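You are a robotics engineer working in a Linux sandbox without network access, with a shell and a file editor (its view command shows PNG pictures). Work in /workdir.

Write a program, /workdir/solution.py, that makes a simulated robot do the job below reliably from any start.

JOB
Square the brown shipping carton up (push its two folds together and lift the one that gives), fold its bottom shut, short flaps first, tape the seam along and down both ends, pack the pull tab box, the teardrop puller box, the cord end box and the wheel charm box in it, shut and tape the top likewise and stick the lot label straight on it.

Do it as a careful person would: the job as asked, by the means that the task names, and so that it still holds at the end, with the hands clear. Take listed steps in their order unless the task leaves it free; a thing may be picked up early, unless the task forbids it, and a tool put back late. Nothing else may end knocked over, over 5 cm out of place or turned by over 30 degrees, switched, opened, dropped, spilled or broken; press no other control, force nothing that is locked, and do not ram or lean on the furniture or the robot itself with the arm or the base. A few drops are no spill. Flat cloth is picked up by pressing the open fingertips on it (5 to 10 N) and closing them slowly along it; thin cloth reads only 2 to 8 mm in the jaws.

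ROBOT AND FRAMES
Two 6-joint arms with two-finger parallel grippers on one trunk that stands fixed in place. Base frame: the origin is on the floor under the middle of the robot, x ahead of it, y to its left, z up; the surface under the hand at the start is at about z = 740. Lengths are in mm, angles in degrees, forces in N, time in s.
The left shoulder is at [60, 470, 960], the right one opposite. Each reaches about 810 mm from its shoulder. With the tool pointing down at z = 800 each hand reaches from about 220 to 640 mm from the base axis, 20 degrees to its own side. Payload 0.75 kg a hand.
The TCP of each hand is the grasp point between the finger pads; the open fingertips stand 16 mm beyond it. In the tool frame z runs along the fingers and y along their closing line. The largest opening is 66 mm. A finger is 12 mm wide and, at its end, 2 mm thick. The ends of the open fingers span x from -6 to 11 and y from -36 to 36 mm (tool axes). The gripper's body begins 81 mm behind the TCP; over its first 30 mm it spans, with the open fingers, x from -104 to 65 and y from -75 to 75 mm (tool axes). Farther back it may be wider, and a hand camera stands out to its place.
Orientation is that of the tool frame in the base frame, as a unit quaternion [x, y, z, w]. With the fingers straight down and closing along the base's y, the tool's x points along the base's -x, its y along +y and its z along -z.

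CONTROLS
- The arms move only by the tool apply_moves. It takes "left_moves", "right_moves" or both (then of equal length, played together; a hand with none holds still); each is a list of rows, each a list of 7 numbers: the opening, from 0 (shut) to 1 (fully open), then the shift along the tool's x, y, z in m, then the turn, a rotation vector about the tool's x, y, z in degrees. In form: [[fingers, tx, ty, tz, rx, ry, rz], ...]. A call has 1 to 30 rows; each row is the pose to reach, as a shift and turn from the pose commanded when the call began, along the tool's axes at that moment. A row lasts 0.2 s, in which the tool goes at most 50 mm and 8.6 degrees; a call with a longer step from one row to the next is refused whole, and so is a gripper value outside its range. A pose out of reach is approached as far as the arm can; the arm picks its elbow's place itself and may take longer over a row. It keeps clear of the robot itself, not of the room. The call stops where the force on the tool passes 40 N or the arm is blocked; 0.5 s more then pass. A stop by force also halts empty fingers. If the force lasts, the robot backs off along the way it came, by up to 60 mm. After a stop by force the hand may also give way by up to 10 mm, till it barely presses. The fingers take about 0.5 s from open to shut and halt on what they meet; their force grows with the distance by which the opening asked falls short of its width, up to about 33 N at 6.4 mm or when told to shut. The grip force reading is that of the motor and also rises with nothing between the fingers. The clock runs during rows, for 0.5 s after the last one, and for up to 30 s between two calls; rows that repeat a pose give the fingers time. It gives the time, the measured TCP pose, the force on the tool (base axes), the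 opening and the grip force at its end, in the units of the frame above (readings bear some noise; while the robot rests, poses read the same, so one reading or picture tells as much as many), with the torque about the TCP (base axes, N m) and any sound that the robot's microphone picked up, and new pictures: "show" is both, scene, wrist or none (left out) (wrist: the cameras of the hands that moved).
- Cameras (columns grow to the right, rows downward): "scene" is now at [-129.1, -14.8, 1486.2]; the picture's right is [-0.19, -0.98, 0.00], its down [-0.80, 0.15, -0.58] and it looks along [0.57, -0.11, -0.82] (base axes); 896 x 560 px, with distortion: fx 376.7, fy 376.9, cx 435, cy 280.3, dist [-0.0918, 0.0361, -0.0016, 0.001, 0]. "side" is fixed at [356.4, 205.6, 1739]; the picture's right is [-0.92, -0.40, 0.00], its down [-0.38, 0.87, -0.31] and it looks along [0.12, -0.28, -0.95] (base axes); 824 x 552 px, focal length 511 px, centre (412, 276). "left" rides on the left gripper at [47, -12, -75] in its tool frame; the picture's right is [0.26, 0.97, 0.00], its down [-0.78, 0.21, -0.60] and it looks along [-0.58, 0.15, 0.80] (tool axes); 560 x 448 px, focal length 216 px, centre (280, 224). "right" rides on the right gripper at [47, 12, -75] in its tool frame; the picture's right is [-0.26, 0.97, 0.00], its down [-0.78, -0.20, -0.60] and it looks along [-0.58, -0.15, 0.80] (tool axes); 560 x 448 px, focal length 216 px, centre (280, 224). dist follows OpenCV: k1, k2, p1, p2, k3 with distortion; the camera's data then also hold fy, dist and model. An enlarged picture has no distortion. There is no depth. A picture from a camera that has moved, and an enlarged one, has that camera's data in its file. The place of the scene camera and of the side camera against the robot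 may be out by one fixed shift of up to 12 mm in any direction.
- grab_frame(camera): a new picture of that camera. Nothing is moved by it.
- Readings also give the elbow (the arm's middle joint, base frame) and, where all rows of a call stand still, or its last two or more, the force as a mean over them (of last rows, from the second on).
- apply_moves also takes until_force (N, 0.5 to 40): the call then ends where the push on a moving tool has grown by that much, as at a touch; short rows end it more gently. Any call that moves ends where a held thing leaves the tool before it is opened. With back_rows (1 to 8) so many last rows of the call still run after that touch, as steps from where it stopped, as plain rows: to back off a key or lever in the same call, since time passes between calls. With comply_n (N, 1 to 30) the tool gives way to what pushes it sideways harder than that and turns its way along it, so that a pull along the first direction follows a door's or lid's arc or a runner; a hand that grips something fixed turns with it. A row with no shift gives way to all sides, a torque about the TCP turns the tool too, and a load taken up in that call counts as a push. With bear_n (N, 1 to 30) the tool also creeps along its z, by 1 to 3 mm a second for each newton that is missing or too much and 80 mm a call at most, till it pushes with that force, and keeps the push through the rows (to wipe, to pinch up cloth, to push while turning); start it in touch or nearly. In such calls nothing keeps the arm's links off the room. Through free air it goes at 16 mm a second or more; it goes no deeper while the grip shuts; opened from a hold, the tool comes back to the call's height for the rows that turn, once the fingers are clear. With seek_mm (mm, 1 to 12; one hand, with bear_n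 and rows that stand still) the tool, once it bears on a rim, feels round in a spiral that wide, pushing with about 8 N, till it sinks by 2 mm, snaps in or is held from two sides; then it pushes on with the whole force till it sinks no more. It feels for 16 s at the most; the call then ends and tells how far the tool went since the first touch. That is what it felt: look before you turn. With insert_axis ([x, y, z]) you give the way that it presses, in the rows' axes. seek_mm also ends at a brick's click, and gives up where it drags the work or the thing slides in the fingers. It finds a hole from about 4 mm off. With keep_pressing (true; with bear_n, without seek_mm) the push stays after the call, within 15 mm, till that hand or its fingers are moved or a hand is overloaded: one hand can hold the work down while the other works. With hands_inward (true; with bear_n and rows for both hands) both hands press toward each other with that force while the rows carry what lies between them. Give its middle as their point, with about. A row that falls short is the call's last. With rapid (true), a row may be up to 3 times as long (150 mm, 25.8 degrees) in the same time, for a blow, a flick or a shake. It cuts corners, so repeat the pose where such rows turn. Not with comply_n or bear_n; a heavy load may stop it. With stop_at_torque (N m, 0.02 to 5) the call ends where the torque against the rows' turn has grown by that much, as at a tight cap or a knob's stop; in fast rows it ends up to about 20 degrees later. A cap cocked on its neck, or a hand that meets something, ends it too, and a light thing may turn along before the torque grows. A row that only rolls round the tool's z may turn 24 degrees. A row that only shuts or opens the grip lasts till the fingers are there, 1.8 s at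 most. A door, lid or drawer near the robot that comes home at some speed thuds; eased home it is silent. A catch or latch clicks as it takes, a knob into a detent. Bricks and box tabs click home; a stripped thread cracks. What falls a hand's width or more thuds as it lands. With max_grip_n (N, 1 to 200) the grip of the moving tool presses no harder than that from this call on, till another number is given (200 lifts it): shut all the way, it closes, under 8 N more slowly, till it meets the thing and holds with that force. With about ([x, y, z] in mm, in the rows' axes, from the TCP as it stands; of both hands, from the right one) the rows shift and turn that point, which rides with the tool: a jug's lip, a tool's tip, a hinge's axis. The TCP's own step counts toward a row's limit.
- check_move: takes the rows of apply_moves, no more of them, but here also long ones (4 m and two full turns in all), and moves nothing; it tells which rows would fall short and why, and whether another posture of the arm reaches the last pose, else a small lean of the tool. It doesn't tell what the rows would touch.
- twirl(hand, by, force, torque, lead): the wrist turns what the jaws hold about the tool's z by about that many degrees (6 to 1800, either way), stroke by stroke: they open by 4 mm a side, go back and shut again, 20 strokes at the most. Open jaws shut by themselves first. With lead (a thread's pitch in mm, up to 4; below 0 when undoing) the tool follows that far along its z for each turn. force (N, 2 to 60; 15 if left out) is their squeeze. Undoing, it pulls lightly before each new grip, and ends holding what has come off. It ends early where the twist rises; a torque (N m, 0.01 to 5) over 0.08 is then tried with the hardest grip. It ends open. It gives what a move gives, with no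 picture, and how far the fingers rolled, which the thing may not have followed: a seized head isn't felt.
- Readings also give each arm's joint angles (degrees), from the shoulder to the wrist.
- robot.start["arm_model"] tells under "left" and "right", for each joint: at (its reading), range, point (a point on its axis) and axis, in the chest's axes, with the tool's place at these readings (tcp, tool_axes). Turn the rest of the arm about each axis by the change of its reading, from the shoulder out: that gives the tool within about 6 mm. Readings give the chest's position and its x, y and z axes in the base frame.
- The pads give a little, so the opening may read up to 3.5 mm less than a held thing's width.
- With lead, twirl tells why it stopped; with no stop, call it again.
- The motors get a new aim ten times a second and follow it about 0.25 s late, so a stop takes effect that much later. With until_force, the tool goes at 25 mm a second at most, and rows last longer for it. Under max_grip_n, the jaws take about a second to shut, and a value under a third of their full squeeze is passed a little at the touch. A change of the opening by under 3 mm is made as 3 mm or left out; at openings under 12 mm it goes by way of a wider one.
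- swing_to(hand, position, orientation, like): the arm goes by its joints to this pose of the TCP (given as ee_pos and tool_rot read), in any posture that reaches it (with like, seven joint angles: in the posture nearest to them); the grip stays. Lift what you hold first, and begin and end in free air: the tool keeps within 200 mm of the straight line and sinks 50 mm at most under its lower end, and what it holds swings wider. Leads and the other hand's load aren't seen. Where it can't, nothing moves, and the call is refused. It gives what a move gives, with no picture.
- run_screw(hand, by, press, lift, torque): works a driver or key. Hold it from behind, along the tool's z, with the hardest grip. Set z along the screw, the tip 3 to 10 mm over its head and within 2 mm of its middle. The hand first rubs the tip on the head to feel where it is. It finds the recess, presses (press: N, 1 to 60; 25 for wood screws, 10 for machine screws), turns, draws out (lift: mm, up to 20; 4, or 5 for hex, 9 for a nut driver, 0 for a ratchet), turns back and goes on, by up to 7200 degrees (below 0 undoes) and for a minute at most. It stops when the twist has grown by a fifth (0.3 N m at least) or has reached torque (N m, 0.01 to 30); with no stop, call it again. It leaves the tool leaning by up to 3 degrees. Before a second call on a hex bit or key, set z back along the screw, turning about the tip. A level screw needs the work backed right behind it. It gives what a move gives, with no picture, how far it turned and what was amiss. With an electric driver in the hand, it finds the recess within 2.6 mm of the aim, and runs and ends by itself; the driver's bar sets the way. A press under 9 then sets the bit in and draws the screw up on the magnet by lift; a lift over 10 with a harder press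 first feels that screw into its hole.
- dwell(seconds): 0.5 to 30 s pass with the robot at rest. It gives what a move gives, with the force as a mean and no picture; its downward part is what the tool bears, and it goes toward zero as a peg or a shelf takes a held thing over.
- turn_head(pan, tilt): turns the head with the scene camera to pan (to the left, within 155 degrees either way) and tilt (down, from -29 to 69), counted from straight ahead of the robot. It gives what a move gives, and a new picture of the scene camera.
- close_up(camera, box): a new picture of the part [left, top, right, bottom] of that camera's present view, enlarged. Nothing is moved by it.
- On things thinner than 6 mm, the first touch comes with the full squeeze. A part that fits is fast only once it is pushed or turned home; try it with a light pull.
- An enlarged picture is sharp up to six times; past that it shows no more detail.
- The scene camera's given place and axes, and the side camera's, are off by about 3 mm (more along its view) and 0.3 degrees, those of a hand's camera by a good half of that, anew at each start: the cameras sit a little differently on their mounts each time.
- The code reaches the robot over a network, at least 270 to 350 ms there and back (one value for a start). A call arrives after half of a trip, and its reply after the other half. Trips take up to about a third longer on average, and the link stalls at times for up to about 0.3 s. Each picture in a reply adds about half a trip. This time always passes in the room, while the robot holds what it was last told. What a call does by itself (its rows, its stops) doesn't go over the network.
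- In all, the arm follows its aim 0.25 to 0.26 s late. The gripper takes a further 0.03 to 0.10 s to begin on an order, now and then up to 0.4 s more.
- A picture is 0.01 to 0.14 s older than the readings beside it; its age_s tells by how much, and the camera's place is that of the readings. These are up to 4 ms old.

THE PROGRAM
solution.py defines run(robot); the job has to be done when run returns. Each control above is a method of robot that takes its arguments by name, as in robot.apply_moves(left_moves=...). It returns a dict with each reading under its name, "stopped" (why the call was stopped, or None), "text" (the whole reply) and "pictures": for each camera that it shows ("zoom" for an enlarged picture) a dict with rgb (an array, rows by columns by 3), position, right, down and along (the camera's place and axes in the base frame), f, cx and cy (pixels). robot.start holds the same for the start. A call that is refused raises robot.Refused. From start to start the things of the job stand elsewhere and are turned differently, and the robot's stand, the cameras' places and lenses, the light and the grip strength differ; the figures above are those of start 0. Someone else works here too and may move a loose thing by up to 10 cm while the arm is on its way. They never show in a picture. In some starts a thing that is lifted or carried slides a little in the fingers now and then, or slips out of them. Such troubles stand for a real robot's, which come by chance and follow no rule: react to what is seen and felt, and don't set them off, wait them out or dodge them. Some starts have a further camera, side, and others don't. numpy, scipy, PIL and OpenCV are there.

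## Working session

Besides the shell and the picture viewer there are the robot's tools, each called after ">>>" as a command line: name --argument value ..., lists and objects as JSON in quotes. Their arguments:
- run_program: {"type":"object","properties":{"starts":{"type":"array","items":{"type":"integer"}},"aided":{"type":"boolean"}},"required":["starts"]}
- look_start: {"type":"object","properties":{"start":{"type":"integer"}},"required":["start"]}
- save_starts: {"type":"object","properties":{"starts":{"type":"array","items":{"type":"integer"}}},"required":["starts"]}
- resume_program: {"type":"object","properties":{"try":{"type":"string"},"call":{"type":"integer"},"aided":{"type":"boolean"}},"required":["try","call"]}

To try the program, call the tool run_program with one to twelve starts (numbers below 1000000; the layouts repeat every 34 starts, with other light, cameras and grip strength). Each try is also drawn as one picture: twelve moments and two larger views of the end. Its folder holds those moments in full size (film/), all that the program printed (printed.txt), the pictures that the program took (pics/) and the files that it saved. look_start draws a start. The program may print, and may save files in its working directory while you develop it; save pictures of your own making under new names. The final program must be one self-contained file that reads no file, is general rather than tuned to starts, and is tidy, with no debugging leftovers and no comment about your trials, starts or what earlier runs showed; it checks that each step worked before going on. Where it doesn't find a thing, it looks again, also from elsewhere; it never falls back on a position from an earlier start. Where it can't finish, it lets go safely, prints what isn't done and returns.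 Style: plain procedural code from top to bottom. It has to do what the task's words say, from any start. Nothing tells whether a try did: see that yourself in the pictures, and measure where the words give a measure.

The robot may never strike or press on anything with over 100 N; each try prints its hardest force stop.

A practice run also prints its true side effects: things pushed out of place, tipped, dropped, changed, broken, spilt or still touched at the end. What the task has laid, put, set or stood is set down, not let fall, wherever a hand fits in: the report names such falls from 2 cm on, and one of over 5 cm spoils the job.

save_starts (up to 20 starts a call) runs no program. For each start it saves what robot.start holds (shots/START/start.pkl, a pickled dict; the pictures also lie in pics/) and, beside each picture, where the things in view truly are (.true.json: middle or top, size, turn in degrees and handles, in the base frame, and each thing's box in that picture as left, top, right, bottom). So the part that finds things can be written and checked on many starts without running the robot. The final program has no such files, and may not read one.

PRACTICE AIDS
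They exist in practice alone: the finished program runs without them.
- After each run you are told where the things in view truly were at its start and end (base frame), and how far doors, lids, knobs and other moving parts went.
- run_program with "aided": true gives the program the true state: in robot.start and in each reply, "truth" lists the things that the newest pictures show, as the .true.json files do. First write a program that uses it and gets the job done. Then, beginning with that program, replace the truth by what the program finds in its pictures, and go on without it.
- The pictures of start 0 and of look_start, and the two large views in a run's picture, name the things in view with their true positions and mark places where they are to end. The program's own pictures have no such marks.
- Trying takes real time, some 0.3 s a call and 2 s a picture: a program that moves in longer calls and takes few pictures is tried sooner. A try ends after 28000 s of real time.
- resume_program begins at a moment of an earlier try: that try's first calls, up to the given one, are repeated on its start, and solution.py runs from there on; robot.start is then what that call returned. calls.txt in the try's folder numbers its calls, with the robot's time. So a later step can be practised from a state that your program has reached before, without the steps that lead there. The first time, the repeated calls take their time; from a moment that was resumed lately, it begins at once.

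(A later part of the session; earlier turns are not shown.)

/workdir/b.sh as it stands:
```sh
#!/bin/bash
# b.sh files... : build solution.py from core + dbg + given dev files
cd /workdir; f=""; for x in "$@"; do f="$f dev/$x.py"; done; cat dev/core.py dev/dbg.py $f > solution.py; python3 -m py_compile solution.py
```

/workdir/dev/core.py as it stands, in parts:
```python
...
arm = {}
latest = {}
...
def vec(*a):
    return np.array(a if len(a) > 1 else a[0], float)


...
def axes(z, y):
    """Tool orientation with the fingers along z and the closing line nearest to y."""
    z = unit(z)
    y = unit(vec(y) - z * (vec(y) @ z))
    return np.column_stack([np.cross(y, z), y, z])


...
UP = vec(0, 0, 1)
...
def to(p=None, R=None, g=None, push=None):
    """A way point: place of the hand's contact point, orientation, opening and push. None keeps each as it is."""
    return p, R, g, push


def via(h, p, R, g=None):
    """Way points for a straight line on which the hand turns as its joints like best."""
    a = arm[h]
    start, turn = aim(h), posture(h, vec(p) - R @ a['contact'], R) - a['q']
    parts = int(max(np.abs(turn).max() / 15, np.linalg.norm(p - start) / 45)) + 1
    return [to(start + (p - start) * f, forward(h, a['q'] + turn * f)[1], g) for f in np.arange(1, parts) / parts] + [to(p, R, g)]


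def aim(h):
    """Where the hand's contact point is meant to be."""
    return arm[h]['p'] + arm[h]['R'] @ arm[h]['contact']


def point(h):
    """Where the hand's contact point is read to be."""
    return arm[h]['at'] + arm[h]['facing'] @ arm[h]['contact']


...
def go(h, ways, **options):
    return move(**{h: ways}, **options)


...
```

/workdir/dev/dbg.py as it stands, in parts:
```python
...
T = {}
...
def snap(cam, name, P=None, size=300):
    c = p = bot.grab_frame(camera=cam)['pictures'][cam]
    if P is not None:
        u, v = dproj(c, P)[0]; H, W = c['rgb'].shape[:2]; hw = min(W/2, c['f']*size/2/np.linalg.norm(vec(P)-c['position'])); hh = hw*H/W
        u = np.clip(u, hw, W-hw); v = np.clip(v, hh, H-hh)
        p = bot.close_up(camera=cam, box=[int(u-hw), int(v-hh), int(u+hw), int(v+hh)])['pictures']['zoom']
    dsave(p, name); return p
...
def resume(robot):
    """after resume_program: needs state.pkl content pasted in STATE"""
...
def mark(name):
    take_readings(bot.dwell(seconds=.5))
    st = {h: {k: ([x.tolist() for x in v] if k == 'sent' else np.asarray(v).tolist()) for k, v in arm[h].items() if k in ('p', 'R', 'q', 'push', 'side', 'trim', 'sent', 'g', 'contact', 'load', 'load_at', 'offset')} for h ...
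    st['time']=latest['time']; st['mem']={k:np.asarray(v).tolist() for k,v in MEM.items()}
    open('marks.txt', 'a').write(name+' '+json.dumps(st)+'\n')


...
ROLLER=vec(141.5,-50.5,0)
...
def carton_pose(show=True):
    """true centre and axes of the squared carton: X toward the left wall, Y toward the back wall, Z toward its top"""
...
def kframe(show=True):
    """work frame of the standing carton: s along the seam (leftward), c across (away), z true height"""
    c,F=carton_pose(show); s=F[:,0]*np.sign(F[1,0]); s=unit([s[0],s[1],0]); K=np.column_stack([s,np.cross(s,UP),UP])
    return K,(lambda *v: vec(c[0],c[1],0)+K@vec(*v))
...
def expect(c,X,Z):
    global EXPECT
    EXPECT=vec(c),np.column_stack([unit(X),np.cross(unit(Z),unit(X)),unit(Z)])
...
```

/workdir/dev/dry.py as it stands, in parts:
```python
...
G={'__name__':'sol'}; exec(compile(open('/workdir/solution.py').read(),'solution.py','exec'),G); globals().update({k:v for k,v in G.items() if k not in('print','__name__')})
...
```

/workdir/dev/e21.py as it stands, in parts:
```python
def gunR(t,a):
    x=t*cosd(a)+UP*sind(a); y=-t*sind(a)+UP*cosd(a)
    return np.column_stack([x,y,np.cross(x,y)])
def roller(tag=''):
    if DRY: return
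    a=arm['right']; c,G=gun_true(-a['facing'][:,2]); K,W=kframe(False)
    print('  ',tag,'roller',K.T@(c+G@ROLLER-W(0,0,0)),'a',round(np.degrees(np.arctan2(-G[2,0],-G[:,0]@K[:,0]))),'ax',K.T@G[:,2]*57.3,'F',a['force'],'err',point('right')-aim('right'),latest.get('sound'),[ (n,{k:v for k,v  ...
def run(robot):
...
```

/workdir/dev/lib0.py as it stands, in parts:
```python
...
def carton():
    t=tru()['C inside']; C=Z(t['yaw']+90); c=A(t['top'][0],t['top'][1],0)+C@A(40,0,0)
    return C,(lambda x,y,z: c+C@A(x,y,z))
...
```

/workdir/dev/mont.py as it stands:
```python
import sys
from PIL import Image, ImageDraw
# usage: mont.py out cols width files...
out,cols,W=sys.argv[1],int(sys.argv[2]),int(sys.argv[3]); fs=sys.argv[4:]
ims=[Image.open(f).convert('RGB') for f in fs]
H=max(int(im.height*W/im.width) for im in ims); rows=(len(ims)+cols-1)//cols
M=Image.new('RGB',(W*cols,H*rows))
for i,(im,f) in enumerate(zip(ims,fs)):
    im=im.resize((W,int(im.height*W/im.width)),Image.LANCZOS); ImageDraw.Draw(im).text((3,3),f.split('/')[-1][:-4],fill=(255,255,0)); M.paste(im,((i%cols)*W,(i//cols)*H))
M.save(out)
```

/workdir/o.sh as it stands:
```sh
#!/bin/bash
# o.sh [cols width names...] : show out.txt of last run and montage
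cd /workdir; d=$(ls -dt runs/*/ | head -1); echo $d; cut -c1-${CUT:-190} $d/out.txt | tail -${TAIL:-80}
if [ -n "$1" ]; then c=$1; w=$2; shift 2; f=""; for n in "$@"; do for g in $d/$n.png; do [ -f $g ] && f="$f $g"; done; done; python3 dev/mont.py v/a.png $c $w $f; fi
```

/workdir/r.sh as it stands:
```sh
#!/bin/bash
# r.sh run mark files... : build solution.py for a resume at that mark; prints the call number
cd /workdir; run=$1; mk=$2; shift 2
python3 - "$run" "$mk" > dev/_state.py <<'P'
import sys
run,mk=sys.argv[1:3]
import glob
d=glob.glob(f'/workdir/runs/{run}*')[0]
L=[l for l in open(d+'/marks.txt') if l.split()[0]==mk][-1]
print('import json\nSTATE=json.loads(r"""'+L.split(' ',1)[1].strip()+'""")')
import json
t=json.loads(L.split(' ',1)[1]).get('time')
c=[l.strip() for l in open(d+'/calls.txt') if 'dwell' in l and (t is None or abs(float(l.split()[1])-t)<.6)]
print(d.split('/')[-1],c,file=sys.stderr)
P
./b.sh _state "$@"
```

View /workdir/v/a.png

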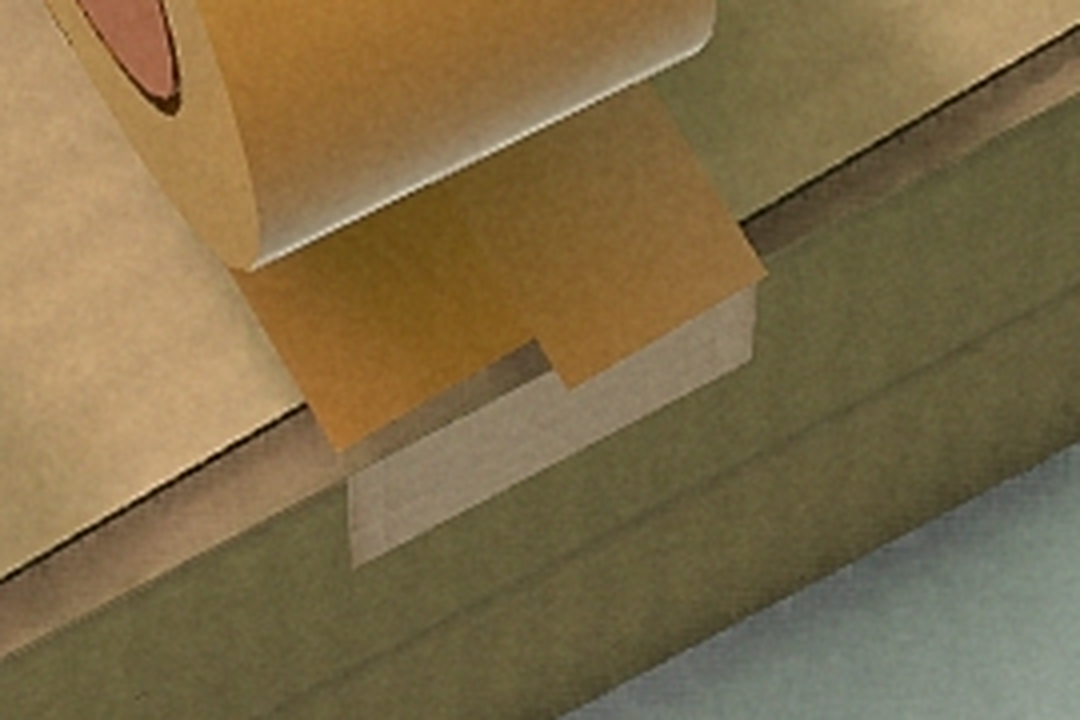

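```bash
cd /workdir
python3 - <<'E'
s=open('dev/e21.py').read()
open('dev/tp.py','w').write(s.split('def run')[0].replace("K.T@(c+G@ROLLER-W(0,0,0))","K.T@(c+G@ROLLER-W(0,0,0)),'read',K.T@(point('right')-W(0,0,0)),'C',W(0,0,0)[:2]").replace("'ax',K.T@G[:,2]*57.3,","").replace("'err',point('right')-aim('right'),latest.get('sound'),",""))
E
cat > dev/e22.py <<'E'
def run(robot):
    resume(robot); expect([378,-41,861],[0.08,1,0],-UP)
    K,W=kframe(); s,cx=K[:,0],K[:,1]; a=arm['right']
    go('left',[to(push=[0,0,0]),to(aim('left')+[0,30,50])]); carton_pose()
    go('left',via('left',vec(300,250,900),axes([.45,-.55,-.7],[.77,.63,0]),1)); snap('left','l0')
    E=W(114,0,900)
    for x in (40,80,108):
        go('right',to(W(x,0,924),gunR(s,92)),step=8); roller(x)
    carton_pose(); snap('left','l1',E,200); mark('end')
    go('right',to(W(125,0,924),push=[0,0,0]),step=5); roller()
    for k,(x,z) in enumerate([(145,915),(155,895),(155,875),(148,860),(140,850)]):
        go('right',to(W(x,0,z),gunR(s,97)),step=5); roller((x,z)); snap('left',f'l{k+2}',E,200)
    go('right',to(W(165,0,860),gunR(s,105)),step=5); roller()
    go('right',to(W(150,0,960),gunR(s,105)),step=10); roller(); snap('left','l7',E,200); carton_pose()
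    go('right',to(W(-150,0,980),gunR(s,95))); snap('side','l8',W(0,0,900),350); mark('cut')
E
./r.sh 043 half tp e22; python3 dev/dry.py -v
```

```text
L [11] l [388.  63. 960.] [ 37.  16.  94.  50.  52. -83.]
L [12] l [300. 250. 900.] [ 35. -19. 152.  85.  11. -94.] pitch 11
L [15] r [381.  -1. 924.] [ 77.  26.  84. -93.  81. -71.]
L [15] r [384.  39. 924.] [ 77.  33.  71. -92.  81. -77.]
L [15] r [387.  67. 924.] [ 78.  40.  60. -91.  82. -81.]
L [17] r [388.  84. 924.] [ 78.  43.  52. -99.  82. -83.]
L [19] r [390. 104. 915.] [  78.   44.   51. -100.   83.  -77.]
L [19] r [390. 114. 895.] [  78.   48.   48. -100.   83.  -76.]
L [19] r [390. 114. 875.] [  78.   49.   51. -101.   83.  -73.]
L [19] r [390. 107. 860.] [  78.   46.   56. -101.   83.  -69.]
L [19] r [389.  99. 850.] [  78.   45.   60. -102.   83.  -66.]
L [20] r [391. 123. 860.] [  78.   47.   59. -101.   83.  -58.]
L [21] r [390. 109. 960.] [ 78.  36.  56. -99.  82. -71.]
L [22] r [ 366. -191.  980.] [  69.  -14.  124. -105.   74.  -65.]
dry done043_start29 ['358 480.9 s dwell']
```

```bash
cd /workdir; sed -i 's/go(.left.,via(.left.,vec(300,250,900),axes(\[.45,-.55,-.7\],\[.77,.63,0\]),1))/go("left",via("left",vec(290,230,900),axes([.3,-.3,-.9],[.77,.63,0]),1))/' dev/e22.py; ./r.sh 043 half tp e22; python3 dev/dry.py
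```

```text
dry done043_start29 ['358 480.9 s dwell']
```

>>> resume_program --try "043_start29" --call 358 --aided true

```text
start 29: the program ran to its end; ended at 543 s after 85 calls; force stops 0; side effects: tape gun is still touched; picture: runs/044_start29/film.png
truly, at the start (base frame, mm): pull tab box middle [355.0, 142.0, 757.0], turned -127.0 degrees; brown shipping carton inside top [474.0, -34.0, 818.0], turned -92.0 degrees; teardrop puller box middle [342.0, 263.0, 757.0], turned 54.0 degrees; cord end box middle [557.0, 146.0, 757.0], turned -133.0 degrees; wheel charm box middle [495.0, 263.0, 757.0], turned 129.0 degrees; lot label middle [654.0, 215.0, 815.0], turned -90.0 degrees; brown shipping carton left bottom flap middle [435.0, 2.0, 748.0], turned to 0.0 degrees (shut 90.0, open 0.0); brown shipping carton front bottom flap middle [430.0, -33.0, 742.0], turned to 0.0 degrees (shut 90.0, open 0.0); brown shipping carton back bottom flap middle [425.0, -182.0, 751.0], turned to 0.0 degrees (shut 90.0, open 0.0); brown shipping carton right bottom flap middle [428.0, -218.0, 744.0], turned to -0.0 degrees (shut 90.0, open 0.0); brown shipping carton left wall middle [515.0, 0.0, 748.0], turned to 2.0 degrees (shut 90.0, open 0.0); brown shipping carton back wall middle [509.0, -185.0, 751.0], turned to 178.0 degrees (shut 90.0, open 0.0); brown shipping carton left top flap middle [595.0, -3.0, 748.0], turned to 0.0 degrees (shut 90.0, open 0.0); label feeder middle [680.0, 215.0, 777.0], turned -90.0 degrees; brown shipping carton front top flap middle [597.0, -38.0, 742.0], turned to 0.0 degrees (shut 90.0, open 0.0)
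truly, at the end (base frame, mm): brown shipping carton middle [306.0, -40.0, 861.0], turned -93.0 degrees; pull tab box middle [355.0, 142.0, 757.0], turned -127.0 degrees; brown shipping carton inside top [383.0, -44.0, 901.0], turned -93.0 degrees; teardrop puller box middle [342.0, 263.0, 757.0], turned 54.0 degrees; cord end box middle [561.0, 175.0, 757.0], turned -135.0 degrees; wheel charm box middle [495.0, 263.0, 757.0], turned 129.0 degrees; lot label middle [654.0, 215.0, 815.0], turned -90.0 degrees; red tape gun middle [363.0, -249.0, 1126.0], turned 37.0 degrees; brown shipping carton left wall middle [388.0, 64.0, 861.0], turned to 87.4 degrees (shut 90.0, open 0.0); brown shipping carton left bottom flap middle [385.0, 26.0, 903.0], turned to 90.0 degrees (shut 90.0, open 0.0); brown shipping carton left top flap middle [388.0, 63.0, 782.0], turned to 0.9 degrees (shut 90.0, open 0.0); brown shipping carton front bottom flap middle [344.0, -42.0, 907.0], turned to 90.3 degrees (shut 90.0, open 0.0); brown shipping carton right bottom flap middle [380.0, -121.0, 903.0], turned to 90.0 degrees (shut 90.0, open 0.0); brown shipping carton front top flap middle [306.0, -40.0, 778.0], turned to 0.1 degrees (shut 90.0, open 0.0); brown shipping carton back bottom flap middle [421.0, -53.0, 907.0], turned to 90.2 degrees (shut 90.0, open 0.0); brown shipping carton right wall middle [377.0, -159.0, 861.0], turned to 87.4 degrees (shut 90.0, open 0.0)
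truly, parts that move: brown shipping carton left bottom flap turns from 90 (shut) to 0 (open) degrees: 0 at the start, 0 to 90.1 on the way, 90 at the end; brown shipping carton front bottom flap turns from 90 (shut) to 0 (open) degrees: 0 at the start, 0 to 90.4 on the way, 90.3 at the end; brown shipping carton back bottom flap turns from 90 (shut) to 0 (open) degrees: 0 at the start, 0 to 90.4 on the way, 90.2 at the end; brown shipping carton right bottom flap turns from 90 (shut) to 0 (open) degrees: -0 at the start, -0 to 90.4 on the way, 90 at the end; brown shipping carton left wall turns from 90 (shut) to 0 (open) degrees: 2 at the start, 2 to 87.4 on the way, 87.4 at the end; brown shipping carton back wall turns from 90 (shut) to 0 (open) degrees: 178 at the start, 92.6 to 178 on the way, 92.6 at the end; brown shipping carton left top flap turns from 90 (shut) to 0 (open) degrees: 0 at the start, 0 to 1.1 on the way, 0.9 at the end; brown shipping carton front top flap turns from 90 (shut) to 0 (open) degrees: 0 at the start, 0 to 2.5 on the way, 0.1 at the end
```

```bash
cd /workdir; CUT=200 ./o.sh 3 520 'l?'
```

```text
runs/044_start29/
   carton [378.3 -40.5 861.1] X [0.08, 1.0, 0.0] Z [-0.0, 0.0, -1.0] n9 e1.8 bbf=90 bw=93 fbf=90 ftf=2 lbf=90 lw=87 rbf=90
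   carton [381.5 -41.  861.1] X [0.08, 1.0, 0.0] Z [-0.0, 0.0, -1.0] n9 e1.9 bbf=90 bw=93 fbf=90 lbf=90 lw=87 rbf=90
   >> heard: rip
   40 roller [ 44.   -1.2 920.4] read [ 41.4  -8.5 921.4] C [381.8 -40.9] a 95 F [-3.4 -9.9  8. ] []
   >> heard: rip
   80 roller [ 88.8   0.3 920.7] read [ 83.9  -9.9 921.7] C [381.8 -40.9] a 96 F [ -1.1 -11.3  10.3] []
   >> heard: rip
   108 roller [108.5 -35.3 919.4] read [ 95.7 -15.5 915.9] C [384.2 -19.7] a 100 F [ -1.6 -11.5   3.6] []
   carton [384.2 -19.3 877.6] X [0.07, 0.98, -0.16] Z [-0.02, -0.16, -0.99] n9 e1.9 bbf=90 bw=93 fbf=90 lbf=90 lw=87 rbf=90 rw=87
    roller [132.9   8.1 932.1] read [130.7   5.1 934.5] C [381.5 -47.3] a 92 F [ -2.5 -21.   -4.9] []
   (145, 915) roller [154.8   6.8 927.9] read [150.2   6.6 929.5] C [381.5 -47.3] a 98 F [ -4.  -19.3  -5.5] []
   (155, 895) roller [163.8  26.8 909. ] read [161.4   6.7 909.4] C [381.5 -47.3] a 98 F [ -4.1 -20.   -4.2] []
   (155, 875) roller [165.    7.8 885.9] read [162.5   7.4 887.7] C [381.9 -47.5] a 98 F [0.9 0.1 0.3] []
   (148, 860) roller [165.   22.9 883.1] read [162.8   7.4 883. ] C [381.9 -47.5] a 100 F [ 4.4 23.7 -3. ] []
   >> heard: snap
   (140, 850) roller [164.8  24.  885.9] read [162.9   7.4 885. ] C [381.9 -47.5] a 102 F [ 5.1 20.9  1. ] []
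    roller [182.8  20.9 889.3] read [180.2   8.4 888.3] C [381.9 -47.5] a 108 F [ -2.2 -11.3   4.6] []
    roller [158.2   7.6 968.9] read [156.3   5.3 968.7] C [381.5 -47.3] a 105 F [  1.3   7.5 -10.4] []
   carton [381.5 -47.3 861.1] X [0.07, 1.0, 0.0] Z [-0.0, 0.0, -1.0] n9 e2.0 bbf=90 bw=93 fbf=90 lbf=90 lw=87 rbf=90
```

View /workdir/v/a.png

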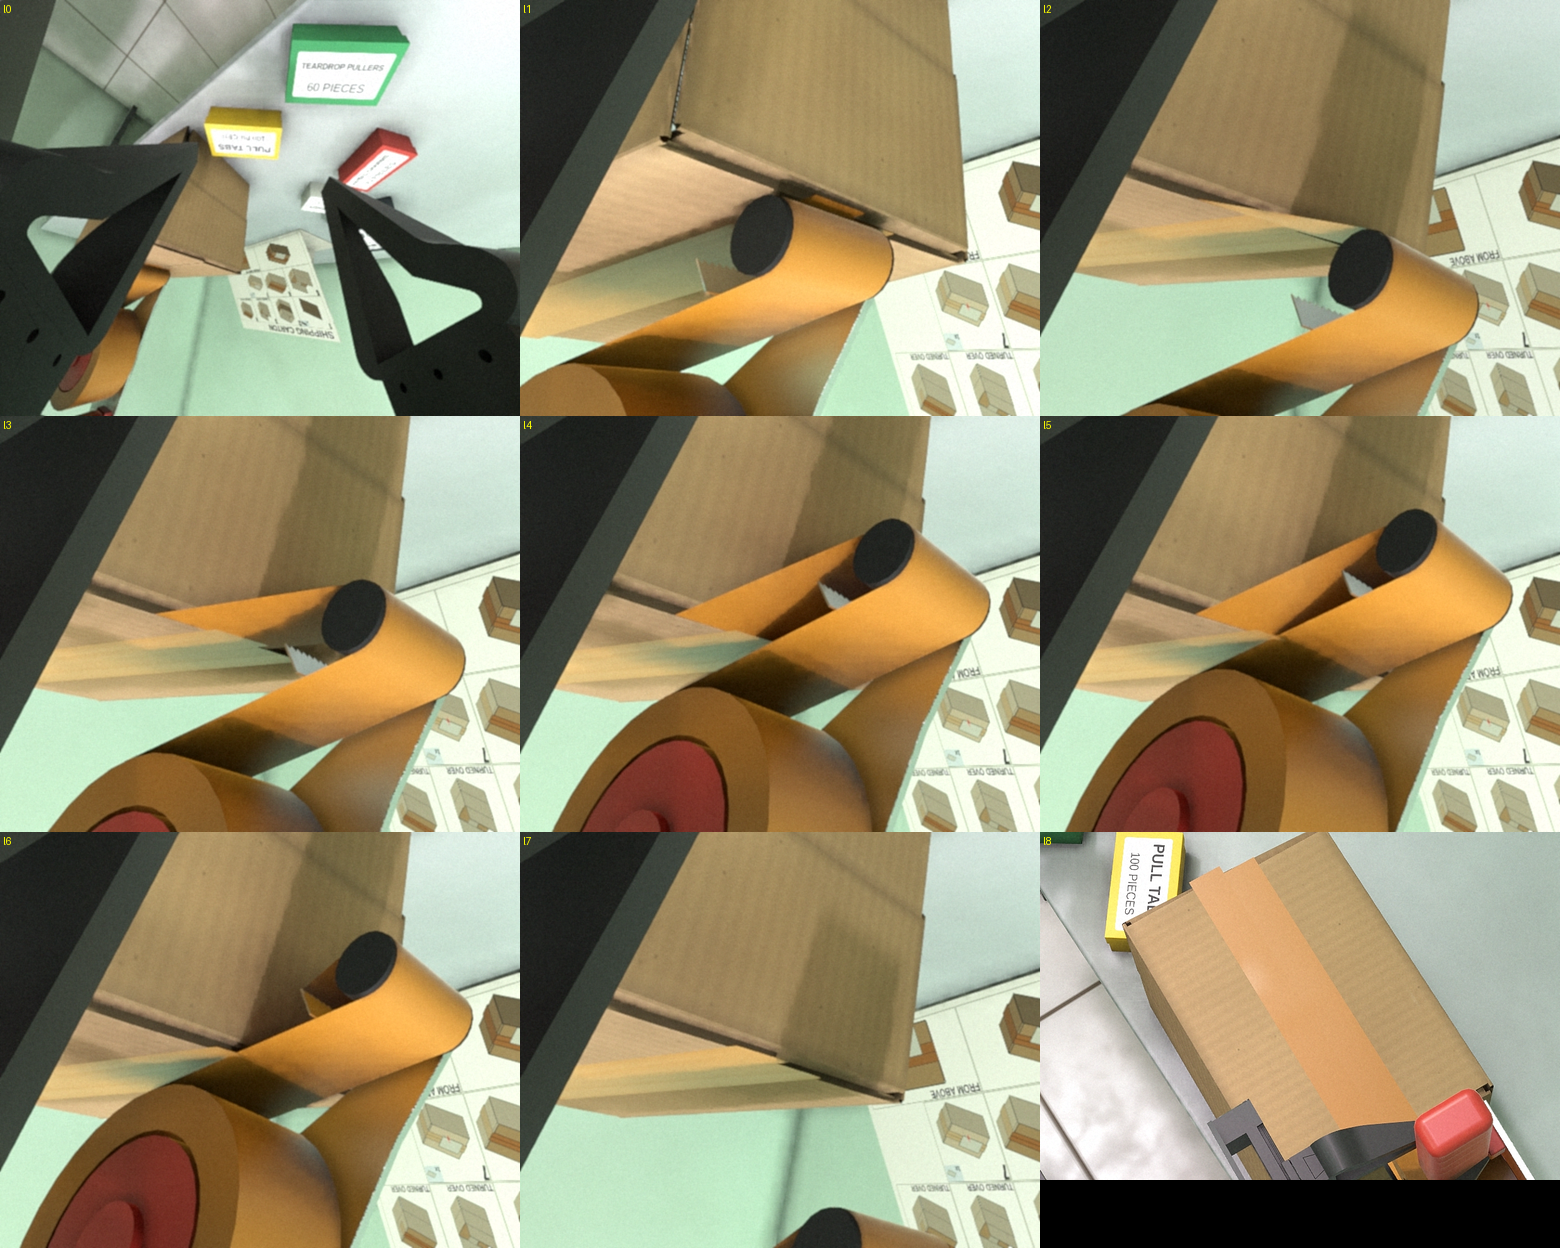

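```bash
cd /workdir
for e in e7 e16 e17 e18; do echo "--- $e"; cat dev/$e.py; done; cat dev/lay.py; ls -la --time-style=full-iso runs/044_start29 | head -20
```

```text
--- e7
def wall_now():
    angs()
    return T['C left wall']['now'] if 'C left wall' in T else T['C right wall']['now'] if 'C right wall' in T else 180-T['C back wall']['now']
def hook(W,f,dz,out=0,x=-30):
    K=vec(0,-110-150*cosd(f)-4*sind(f),744+150*sind(f)-4*cosd(f)+dz)
    e=np.interp(f,[2,25],[4,14]); a=max(f,54)
    return W(*(K+e*vec(0,cosd(a),-sind(a))+out*vec(0,-sind(a),-cosd(a))+[x,0,0]))
def run(robot):
    start_arms(robot)
    swing('left',[300,300,1000],DOWN); swing('right',[300,-400,1000],DOWN)
    C,W=flat_truth()
    RL=C@ry(-45)@rz(-90)@DOWN; RR=C@rx(30)@DOWN
    arm['left']['contact']=vec(2.5,2*np.sign(-RL[2,1]),16); arm['right']['contact']=vec(2.5,-33,16)
    y=-22
    move([to(W(-142,y,820),RL,0),to(W(-142,y,770))],[to(W(-30,-275,820),RR),to(W(-30,-275,770))]); rep('left',J=1); rep('right')
    move(to(W(-142,y,755)),to(W(-30,-275,755)),step=5); rep('left'); rep('right')
    feel({'left':-UP,'right':-UP},hold=2); z={h:point(h)[2] for h in HANDS}; print(z)
    lift=6.5
    for k in range(4):
        go('left',[to(W(-142,y,z['left']+lift+6),push=[0,0,0]),to(W(-142,y,z['left']+lift+6)),to(W(-132,y,z['left']+lift))],step=4); rep('left')
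        go('left',to(W(-114,y,z['left']+lift)),step=3); rep('left'); angs()
        snap('left',f'l0{k}',point('left'),60)
        go('left',to(aim('left')+C@vec(3,0,-4)),step=2); rep('left')
        feel({'left':-UP},hold=5); rep('left')
        h=point('left')[2]-z['left']; print('height',h)
        snap('left',f'l1{k}',point('left'),60)
        C,W=flat_truth()
        if 2<h<7: break
        lift+=-3 if h>7 else 1
        go('left',to(aim('left')+[0,0,10],push=[0,0,0]))
    go('left',to(push=[0,0,-9])); dz=z['right']-740
    mark('lip')
    go('right',to(hook(W,2,dz,-1),push=C@vec(-.5,1.5,0)),step=3)
    f=2
    for top in (50,70,90,110,130,150):
        go('right',[to(hook(W,a,dz),push=C@vec(0,1,0)) for a in np.arange(f+3,top+3,5)],step=10); rep('right',top); wall_now()
        if top in(90,150): snap('scene',f's{top}',W(0,-40,790),600)
        low=max(top-70,2)
        go('right',[to(hook(W,a,dz),push=[0,0,0]) for a in np.arange(top,low-1,-4)],step=10); f=low
        print('rest',wall_now())
    bot.dwell(seconds=10); wall_now()
    snap('scene','s0',W(0,-40,790),600)
    mark('over')
--- e16
def run(robot):
    resume(robot)
    move([to(push=[0,0,0]),to(aim('left')+[-20,0,8]),to(aim('left')+[-60,30,60]),to([330,280,960])],[to(aim('right')+[0,-40,30]),to([350,-260,960])])
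    for h in HANDS: swing(h,arm[h]['p'],arm[h]['R'])
    expect([529,-21,818],[0,1,0],[1,0,0])
    c,F=carton_pose(); C=rz(np.degrees(np.arctan2(F[1,2],F[0,2]))); a=arm['right']; a['contact']=vec(2.5,0,6)
    R0=C@axes([cosd(30),sind(30),0],[0,0,-1]); g=C@vec(-108,0,76.5)
    go('right',[to(c+g-70*R0[:,2]+[0,0,30],R0,.6),to(c+g-40*R0[:,2]),to(c+g)],step=25)
    go('right',[to(g=0),to(),to(),to()])
    Q1=ry(90)@C.T; c1=vec(385,-45,862)
    go('right',to(c+g+[0,0,30]),step=10)
    go('right',[to(c+(c1-c)*f+[0,0,10+40*np.sin(np.pi*f*.9)]+rot(rotvec(Q1)*f)@g,rot(rotvec(Q1)*f)@R0) for f in (.25,.5,.75,1)],turn=5); carton_pose(); rep('right',J=1)
    go('right',to(c1+Q1@g-[0,0,3]),step=6); expect(c1,[0,1,0],-UP)
    go('right',[to(g=.6),to(),to(),to(aim('right')-50*a['R'][:,2])],step=15)
    go('right',to([380,-260,1040],rx(30)@rz(90)@DOWN,1)); kframe()
    mark('stood')
    S={'left':1,'right':-1}
    for h in HANDS: arm[h]['contact']=vec(2.5,0,16)
    def lean(h,l): return axes(-S[h]*s*sind(l)-UP*cosd(l),S[h]*cx)
    def arc(h,f,r,off=0): return W(S[h]*(111-r*sind(f)+(7+off)*cosd(f)),0,903+r*cosd(f)+(7+off)*sind(f))
    for h,o in (('right','left'),('left','right')):
        K,W=kframe(); s,cx=K[:,0],K[:,1]
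        move(**{o:[to(arc(o,0,-5,60)+[0,0,50],lean(o,55),1),to(arc(o,0,-5,0))],h:[to(arc(h,0,62,50)+[0,0,40],lean(h,55),1),to(arc(h,0,62,8))]}); rep(o,J=1); rep(h,J=1)
        for f in (5,10,15,20,30,45,60,75,90):
            go(h,[to(arc(h,f,62-f/6)),to()],step=5); print(f,'lag',(K.T@(point(h)-aim(h))),(K.T@(point(o)-aim(o))),'F',K.T@arm[h]['force'],K.T@arm[o]['force']); carton_pose()
        snap('side','d'+h,W(0,0,900),500)
        move(**{h:[to(arc(h,70,50,20)),to(arc(h,30,60,40))],o:[to(),to(aim(o)+40*S[o]*s)]}); carton_pose()
    mark('shorts')
    K,W=kframe(); s,cx=K[:,0],K[:,1]; RV=axes(-UP,s)
    for depth,gap in ((15,66),(25,66),(25,45),(25,32),(25,22),(25,14)):
        go('right',[to(W(-110,0,1010),RV,1),to(W(-90,0,980)),to(W(-90,0,905-depth))],step=12)
        go('right',[to(W(-116+gap/2,0,905-depth),g=gap/66),to(),to()],step=5); rep('right',(depth,gap)); carton_pose()
        go('right',[to(W(-90,0,905-depth),g=1),to(),to(W(-90,0,980))],step=12); K,W=kframe(); s,cx=K[:,0],K[:,1]
    bot.dwell(seconds=15); carton_pose()
    mark('one')
--- e17
S={'left':1,'right':-1}
def run(robot):
    resume(robot); expect([386,-48,861],[0,1,0],-UP)
    K,W=kframe(); s,cx=K[:,0],K[:,1]; a=arm['right']; a['contact']=vec(2.5,0,6)
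    R0=axes(cx*sind(25)-UP*cosd(25),s); H=W(-111,-10,903)
    def pose(f,r=67,back=0): Q=rot(-np.cross(s,UP)*f); return H+Q@(UP*r-back*R0[:,2]),Q@R0
    go('right',[to(*pose(0,67,50),.4),to(*pose(0))],step=20); rep('right')
    go('right',[to(g=0),to(),to(),to()]); carton_pose()
    for f in (5,10,15,20,30,40):
        go('right',[to(*pose(f)),to()],turn=3); rep('right',f); print('  M',np.round(vec(latest['right_torque'])+np.cross(a['at']-H,a['force'])/1000,2).tolist(),np.round(rotvec(a['facing']@a['R'].T),2).tolist()); carton_pose()
    snap('side','d0',W(0,0,900),500)
    go('right',[to(*pose(30)),to(g=.35),to(),to(*pose(25,67,45))]); carton_pose()
    mark('crease')
    for h in HANDS: arm[h]['contact']=vec(2.5,0,16)
    def lean(h,l): return axes(-S[h]*s*sind(l)-UP*cosd(l),S[h]*cx)
    def arc(h,f,r,off=0): return W(S[h]*(111-r*sind(f)+(7+off)*cosd(f)),0,903+r*cosd(f)+(7+off)*sind(f))
    for h,o,f0 in (('right','left',20),('left','right',0)):
        K,W=kframe(); s,cx=K[:,0],K[:,1]
        move(**{o:[to(arc(o,0,-5,60)+[0,0,70],lean(o,55),1),to(arc(o,0,-5,0))],h:[to(arc(h,0,62,50)+[0,0,50],lean(h,55),1),to(arc(h,f0,62,8))]})
        for f in (10,20,30,45,60,90):
            if f<=f0: continue
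            go(h,[to(arc(h,g,62-g/6)) for g in (f-15,f) if g>f0]+[to()],step=8); f0=f; print(f,'lag',(K.T@(point(h)-aim(h))),(K.T@(point(o)-aim(o))),'F',K.T@arm[h]['force'],K.T@arm[o]['force']); c,F=carton_pose()
            if not DRY and abs(T['C left wall' if 'C left wall' in T else 'C right wall']['now']-90)>20: snap('side','d'+h,W(0,0,900),500); return
        snap('side','d'+h,W(0,0,900),500)
        move(**{h:[to(arc(h,70,50,20)),to(arc(h,30,60,40))],o:[to(),to(aim(o)+40*S[o]*s)]}); carton_pose()
    mark('shorts')
    K,W=kframe(); s,cx=K[:,0],K[:,1]; RV=axes(-UP,s)
    for depth,gap in ((15,66),(25,66),(25,45),(25,32),(25,22),(25,14)):
        go('right',[to(W(-110,0,1010),RV,1),to(W(-90,0,980)),to(W(-90,0,905-depth))],step=12)
        go('right',[to(W(-116+gap/2,0,905-depth),g=gap/66),to(),to()],step=5); rep('right',(depth,gap)); carton_pose()
        go('right',[to(W(-90,0,905-depth),g=1),to(),to(W(-90,0,980))],step=12); K,W=kframe(); s,cx=K[:,0],K[:,1]
    bot.dwell(seconds=15); carton_pose()
    mark('one')
--- e18
S={'left':1,'right':-1}
def run(robot):
    resume(robot); expect([370,-88,861],[-.1,1,0],-UP)
    K,W=kframe(); s,cx=K[:,0],K[:,1]
    # bring the carton back to the middle by its far flap
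    a=arm['right']; a['contact']=vec(2.5,0,6); R0=axes(s*sind(40)-UP*cosd(40),-cx); g=W(0,76.5,972)
    move([to(),to([360,230,1000])],[to(aim('right')+[0,-30,40]),to(g-50*R0[:,2],R0,.5),to(g)]); go('right',[to(g=0),to(),to(),to()])
    go('right',[to(g+[0,0,8]),to([385+76.5,-35,980],axes([0,sind(40),-cosd(40)],[-1,0,0])),to([385+76.5,-35,971])],step=15)
    go('right',[to(g=.5),to(),to(aim('right')-50*a['R'][:,2]),to([380,-260,1040])]); expect([385,-35,861],[0,1,0],-UP)
    K,W=kframe(); s,cx=K[:,0],K[:,1]; RV=axes(cx*sind(15)-UP*cosd(15),s); arm['left']['contact']=vec(2.5,0,16)
    go('left',[to(W(140,15,1000),RV,.75),to(W(97,15,965)),to(W(95,15,880))],step=15)
    go('left',[to(W(116-16,15,880),g=32/66),to(),to()],step=5); carton_pose()
    go('left',[to(W(95,15,880),g=.75),to(),to(W(95,15,970)),to(W(180,0,1000))],step=15); K,W=kframe(); s,cx=K[:,0],K[:,1]
    mark('shorts')
    for h,side in (('left',-1),('right',1)):
        K,W=kframe(); s,cx=K[:,0],K[:,1]
        arm[h]['contact']=vec(2.5,0,6); R0=axes(-S[h]*s*sind(55)-UP*cosd(55),cx); H=W(S[h]*88,side*75.5,907)
        def pose(f,r=63,back=0): Q=rot(np.cross(UP,-side*cx)*f); return H+Q@(UP*r-back*R0[:,2]),Q@R0
        go(h,via(h,*pose(0,63,110),.4)); go(h,[to(*pose(0,63,55)),to(*pose(0))],step=20); go(h,[to(g=0),to(),to(),to()])
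        for f in (8,16,25,40,55,70):
            go(h,[to(*pose(f-7)),to(*pose(f)),to()],turn=3); rep(h,f); carton_pose()
        snap('side','d'+h,W(0,0,900),500)
        go(h,[to(*pose(55)),to(*pose(42)),to(g=.3),to(),to(*pose(40,63,50)),to(aim(h)+S[h]*s*90+[0,0,40],R0)]); carton_pose()
    mark('longs')
    K,W=kframe(); s,cx=K[:,0],K[:,1]; arm['left']['contact']=vec(2.5,0,16); RH=axes(-s*sind(45)-UP*cosd(45),cx)
    go('left',[to(W(150,0,1000),RH,1),to(W(85,0,975)),to(W(85,0,913)),to()],step=12); rep('left'); carton_pose(); snap('side','dh',W(0,0,900),500)
    mark('shut')
import json,glob,numpy as np,cv2
def truth(s):
    T={}
    for f in glob.glob(f'/workdir/shots/{s}/pics/*.true.json'):
        t=json.load(open(f))
        for x in (t if isinstance(t,list) else t.get('things',t)): T[x['name'].replace('brown shipping carton','C')]=x
    return T
if __name__=='__main__':
    import pickle,sys
    sys.path.insert(0,'/workdir/dev'); from rect import *
    tiles=[]
    for s in range(34):
        T=truth(s); st=pickle.load(open(f'/workdir/shots/{s}/start.pkl','rb'))
        f=lambda n:'%4d %4d %4d'%(*T[n]['centre'][:2],T[n]['yaw']) if n in T else '   -    -    -'
        print(s,'C',f('C'),'|gun',f('red tape gun'),'|fd',f('label feeder'),'side' in st['pictures'])
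        c=st['pictures']['scene']
        im=rect(c,A(0,0,740),A(0,-1,0),A(1,0,0),(-600,750),(150,900),s=.24,grid=100)
        cv2.putText(im,str(s),(150,20),0,.6,(255,0,0),2); tiles.append(im)
    tiles+= [tiles[0]*0]
    Image.fromarray(np.vstack([np.hstack(tiles[i:i+5]) for i in range(0,35,5)])).save('/workdir/v/a.png')
total 4924
drwxr-xr-x  4 agent agent    4096 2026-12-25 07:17:45.410446662 +0000 .
drwxr-xr-x 48 agent agent    4096 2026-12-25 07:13:34.738457920 +0000 ..
-rw-r--r--  1 agent agent   10039 1970-01-01 00:00:00.000000000 +0000 calls.txt
drwxr-xr-x  2 agent agent    4096 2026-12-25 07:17:45.390446663 +0000 film
-rw-r--r--  1 agent agent 1499635 1970-01-01 00:00:00.000000000 +0000 film.png
-rw-r--r--  1 agent agent     196 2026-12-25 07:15:40.846452256 +0000 l0.json
-rw-r--r--  1 agent agent  355188 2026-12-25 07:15:40.842452257 +0000 l0.png
-rw-r--r--  1 agent agent     196 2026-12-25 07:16:07.096656680 +0000 l1.json
-rw-r--r--  1 agent agent  346399 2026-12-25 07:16:07.090451078 +0000 l1.png
-rw-r--r--  1 agent agent     196 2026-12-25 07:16:23.684707718 +0000 l2.json
-rw-r--r--  1 agent agent  341403 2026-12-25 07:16:23.678450333 +0000 l2.png
-rw-r--r--  1 agent agent     195 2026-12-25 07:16:32.590810968 +0000 l3.json
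-rw-r--r--  1 agent agent  342470 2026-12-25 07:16:32.586449933 +0000 l3.png
-rw-r--r--  1 agent agent     195 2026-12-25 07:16:40.491248469 +0000 l4.json
-rw-r--r--  1 agent agent  346115 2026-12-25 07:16:40.486449578 +0000 l4.png
-rw-r--r--  1 agent agent     195 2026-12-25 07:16:48.486449219 +0000 l5.json
-rw-r--r--  1 agent agent  346754 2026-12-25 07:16:48.482449219 +0000 l5.png
-rw-r--r--  1 agent agent     194 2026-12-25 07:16:56.854448843 +0000 l6.json
-rw-r--r--  1 agent agent  345581 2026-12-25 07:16:56.846448843 +0000 l6.png
```

```bash
cd /workdir; for d in runs/035_*; do echo $d; ls -la --time-style=full-iso $d | awk '{print $7,$9}' | sed -n 2,12p; tail -1 $d/calls.txt; done; ls -d --time-style=full-iso -l runs/034* runs/036*; python3 dev/lay.py | head -40
```

```text
runs/035_start27
06:26:50.234583867 .
07:13:34.738457920 ..
06:26:42.514584214 cal.pkl
00:00:00.000000000 calls.txt
06:26:50.222583867 film
00:00:00.000000000 film.png
06:26:41.296713103 pics
06:24:41.585997505 printed.txt
06:24:41.278656246 solution.py
111 124.4 s swing_to
runs/035_start29
06:27:00.126583423 .
07:13:34.738457920 ..
06:26:52.622583760 cal.pkl
00:00:00.000000000 calls.txt
06:27:00.114583423 film
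00:00:00.000000000 film.png
06:26:51.174823187 pics
06:24:55.208283962 printed.txt
06:24:54.887632094 solution.py
111 125.5 s swing_to
runs/035_start4
06:26:55.238583642 .
07:13:34.738457920 ..
06:26:48.390583950 cal.pkl
00:00:00.000000000 calls.txt
06:26:55.222583643 film
00:00:00.000000000 film.png
06:26:46.954125392 pics
06:24:48.445826767 printed.txt
06:24:48.140494282 solution.py
111 123.8 s swing_to
drwxr-xr-x 4 agent agent 4096 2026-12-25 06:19:06.030604714 +0000 runs/034_start29
drwxr-xr-x 4 agent agent 4096 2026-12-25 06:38:26.074552617 +0000 runs/036_start29
0 C    -    -    - |gun    -    -    - |fd  671   85  -95 True
1 C  424 -117  -65 |gun    -    -    - |fd  679  125  -78 True
2 C  468 -109  -87 |gun    -    -    - |fd  617  105  -74 True
3 C  470  -90  -90 |gun    -    -    - |fd  680  165  -90 True
4 C  439 -120  -91 |gun    -    -    - |fd  613  167  -90 True
5 C  339 -191  -52 |gun    -    -    - |fd  580  115  -90 True
6 C  370 -240  -90 |gun    -    -    - |fd  580   15  -90 True
7 C  398 -152  -88 |gun    -    -    - |fd  601  102  -77 True
8 C  405 -196  -58 |gun    -    -    - |fd  630   71  -87 True
9 C  414  -77  -72 |gun    -    -    - |fd  630  215  -90 True
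10 C    -    -    - |gun    -    -    - |fd    -    -    - True
11 C    -    -    - |gun    -    -    - |fd  663   79  -81 True
12 C    -    -    - |gun    -    -    - |fd    -    -    - True
13 C  470  -90  -90 |gun    -    -    - |fd    -    -    - True
14 C  470 -140  -90 |gun    -    -    - |fd  680  115  -90 True
15 C  509 -138  -89 |gun    -    -    - |fd  730  158  -89 True
16 C  470 -140  -90 |gun    -    -    - |fd  680  115  -90 True
17 C    -    -    - |gun    -    -    - |fd  624  162  -79 True
18 C  427 -208  -84 |gun    -    -    - |fd  622   25  -82 True
19 C    -    -    - |gun    -    -    - |fd  627   37  -90 True
20 C  449 -268  -70 |gun    -    -    - |fd    -    -    - True
21 C  433 -234 -118 |gun    -    -    - |fd  630   50 -108 True
22 C  429 -127  -73 |gun    -    -    - |fd  673   97  -91 True
23 C  384 -215  -90 |gun    -    -    - |fd  630   65  -90 True
24 C    -    -    - |gun    -    -    - |fd  626  171  -98 True
25 C  409 -194  -82 |gun    -    -    - |fd  629   77  -96 True
26 C  470 -140  -90 |gun    -    -    - |fd  680  115  -90 True
27 C  413 -130  -95 |gun    -    -    - |fd  620  172  -93 True
28 C  471 -109  -63 |gun    -    -    - |fd  664   68 -107 True
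29 C    -    -    - |gun    -    -    - |fd  680  215  -90 True
30 C  435 -147 -108 |gun    -    -    - |fd  625  167  -85 True
31 C  412 -223  -83 |gun    -    -    - |fd  630   65  -90 True
32 C  436 -245  -68 |gun    -    -    - |fd  618   49  -84 True
33 C    -    -    - |gun    -    -    - |fd  648  100  -94 True
```

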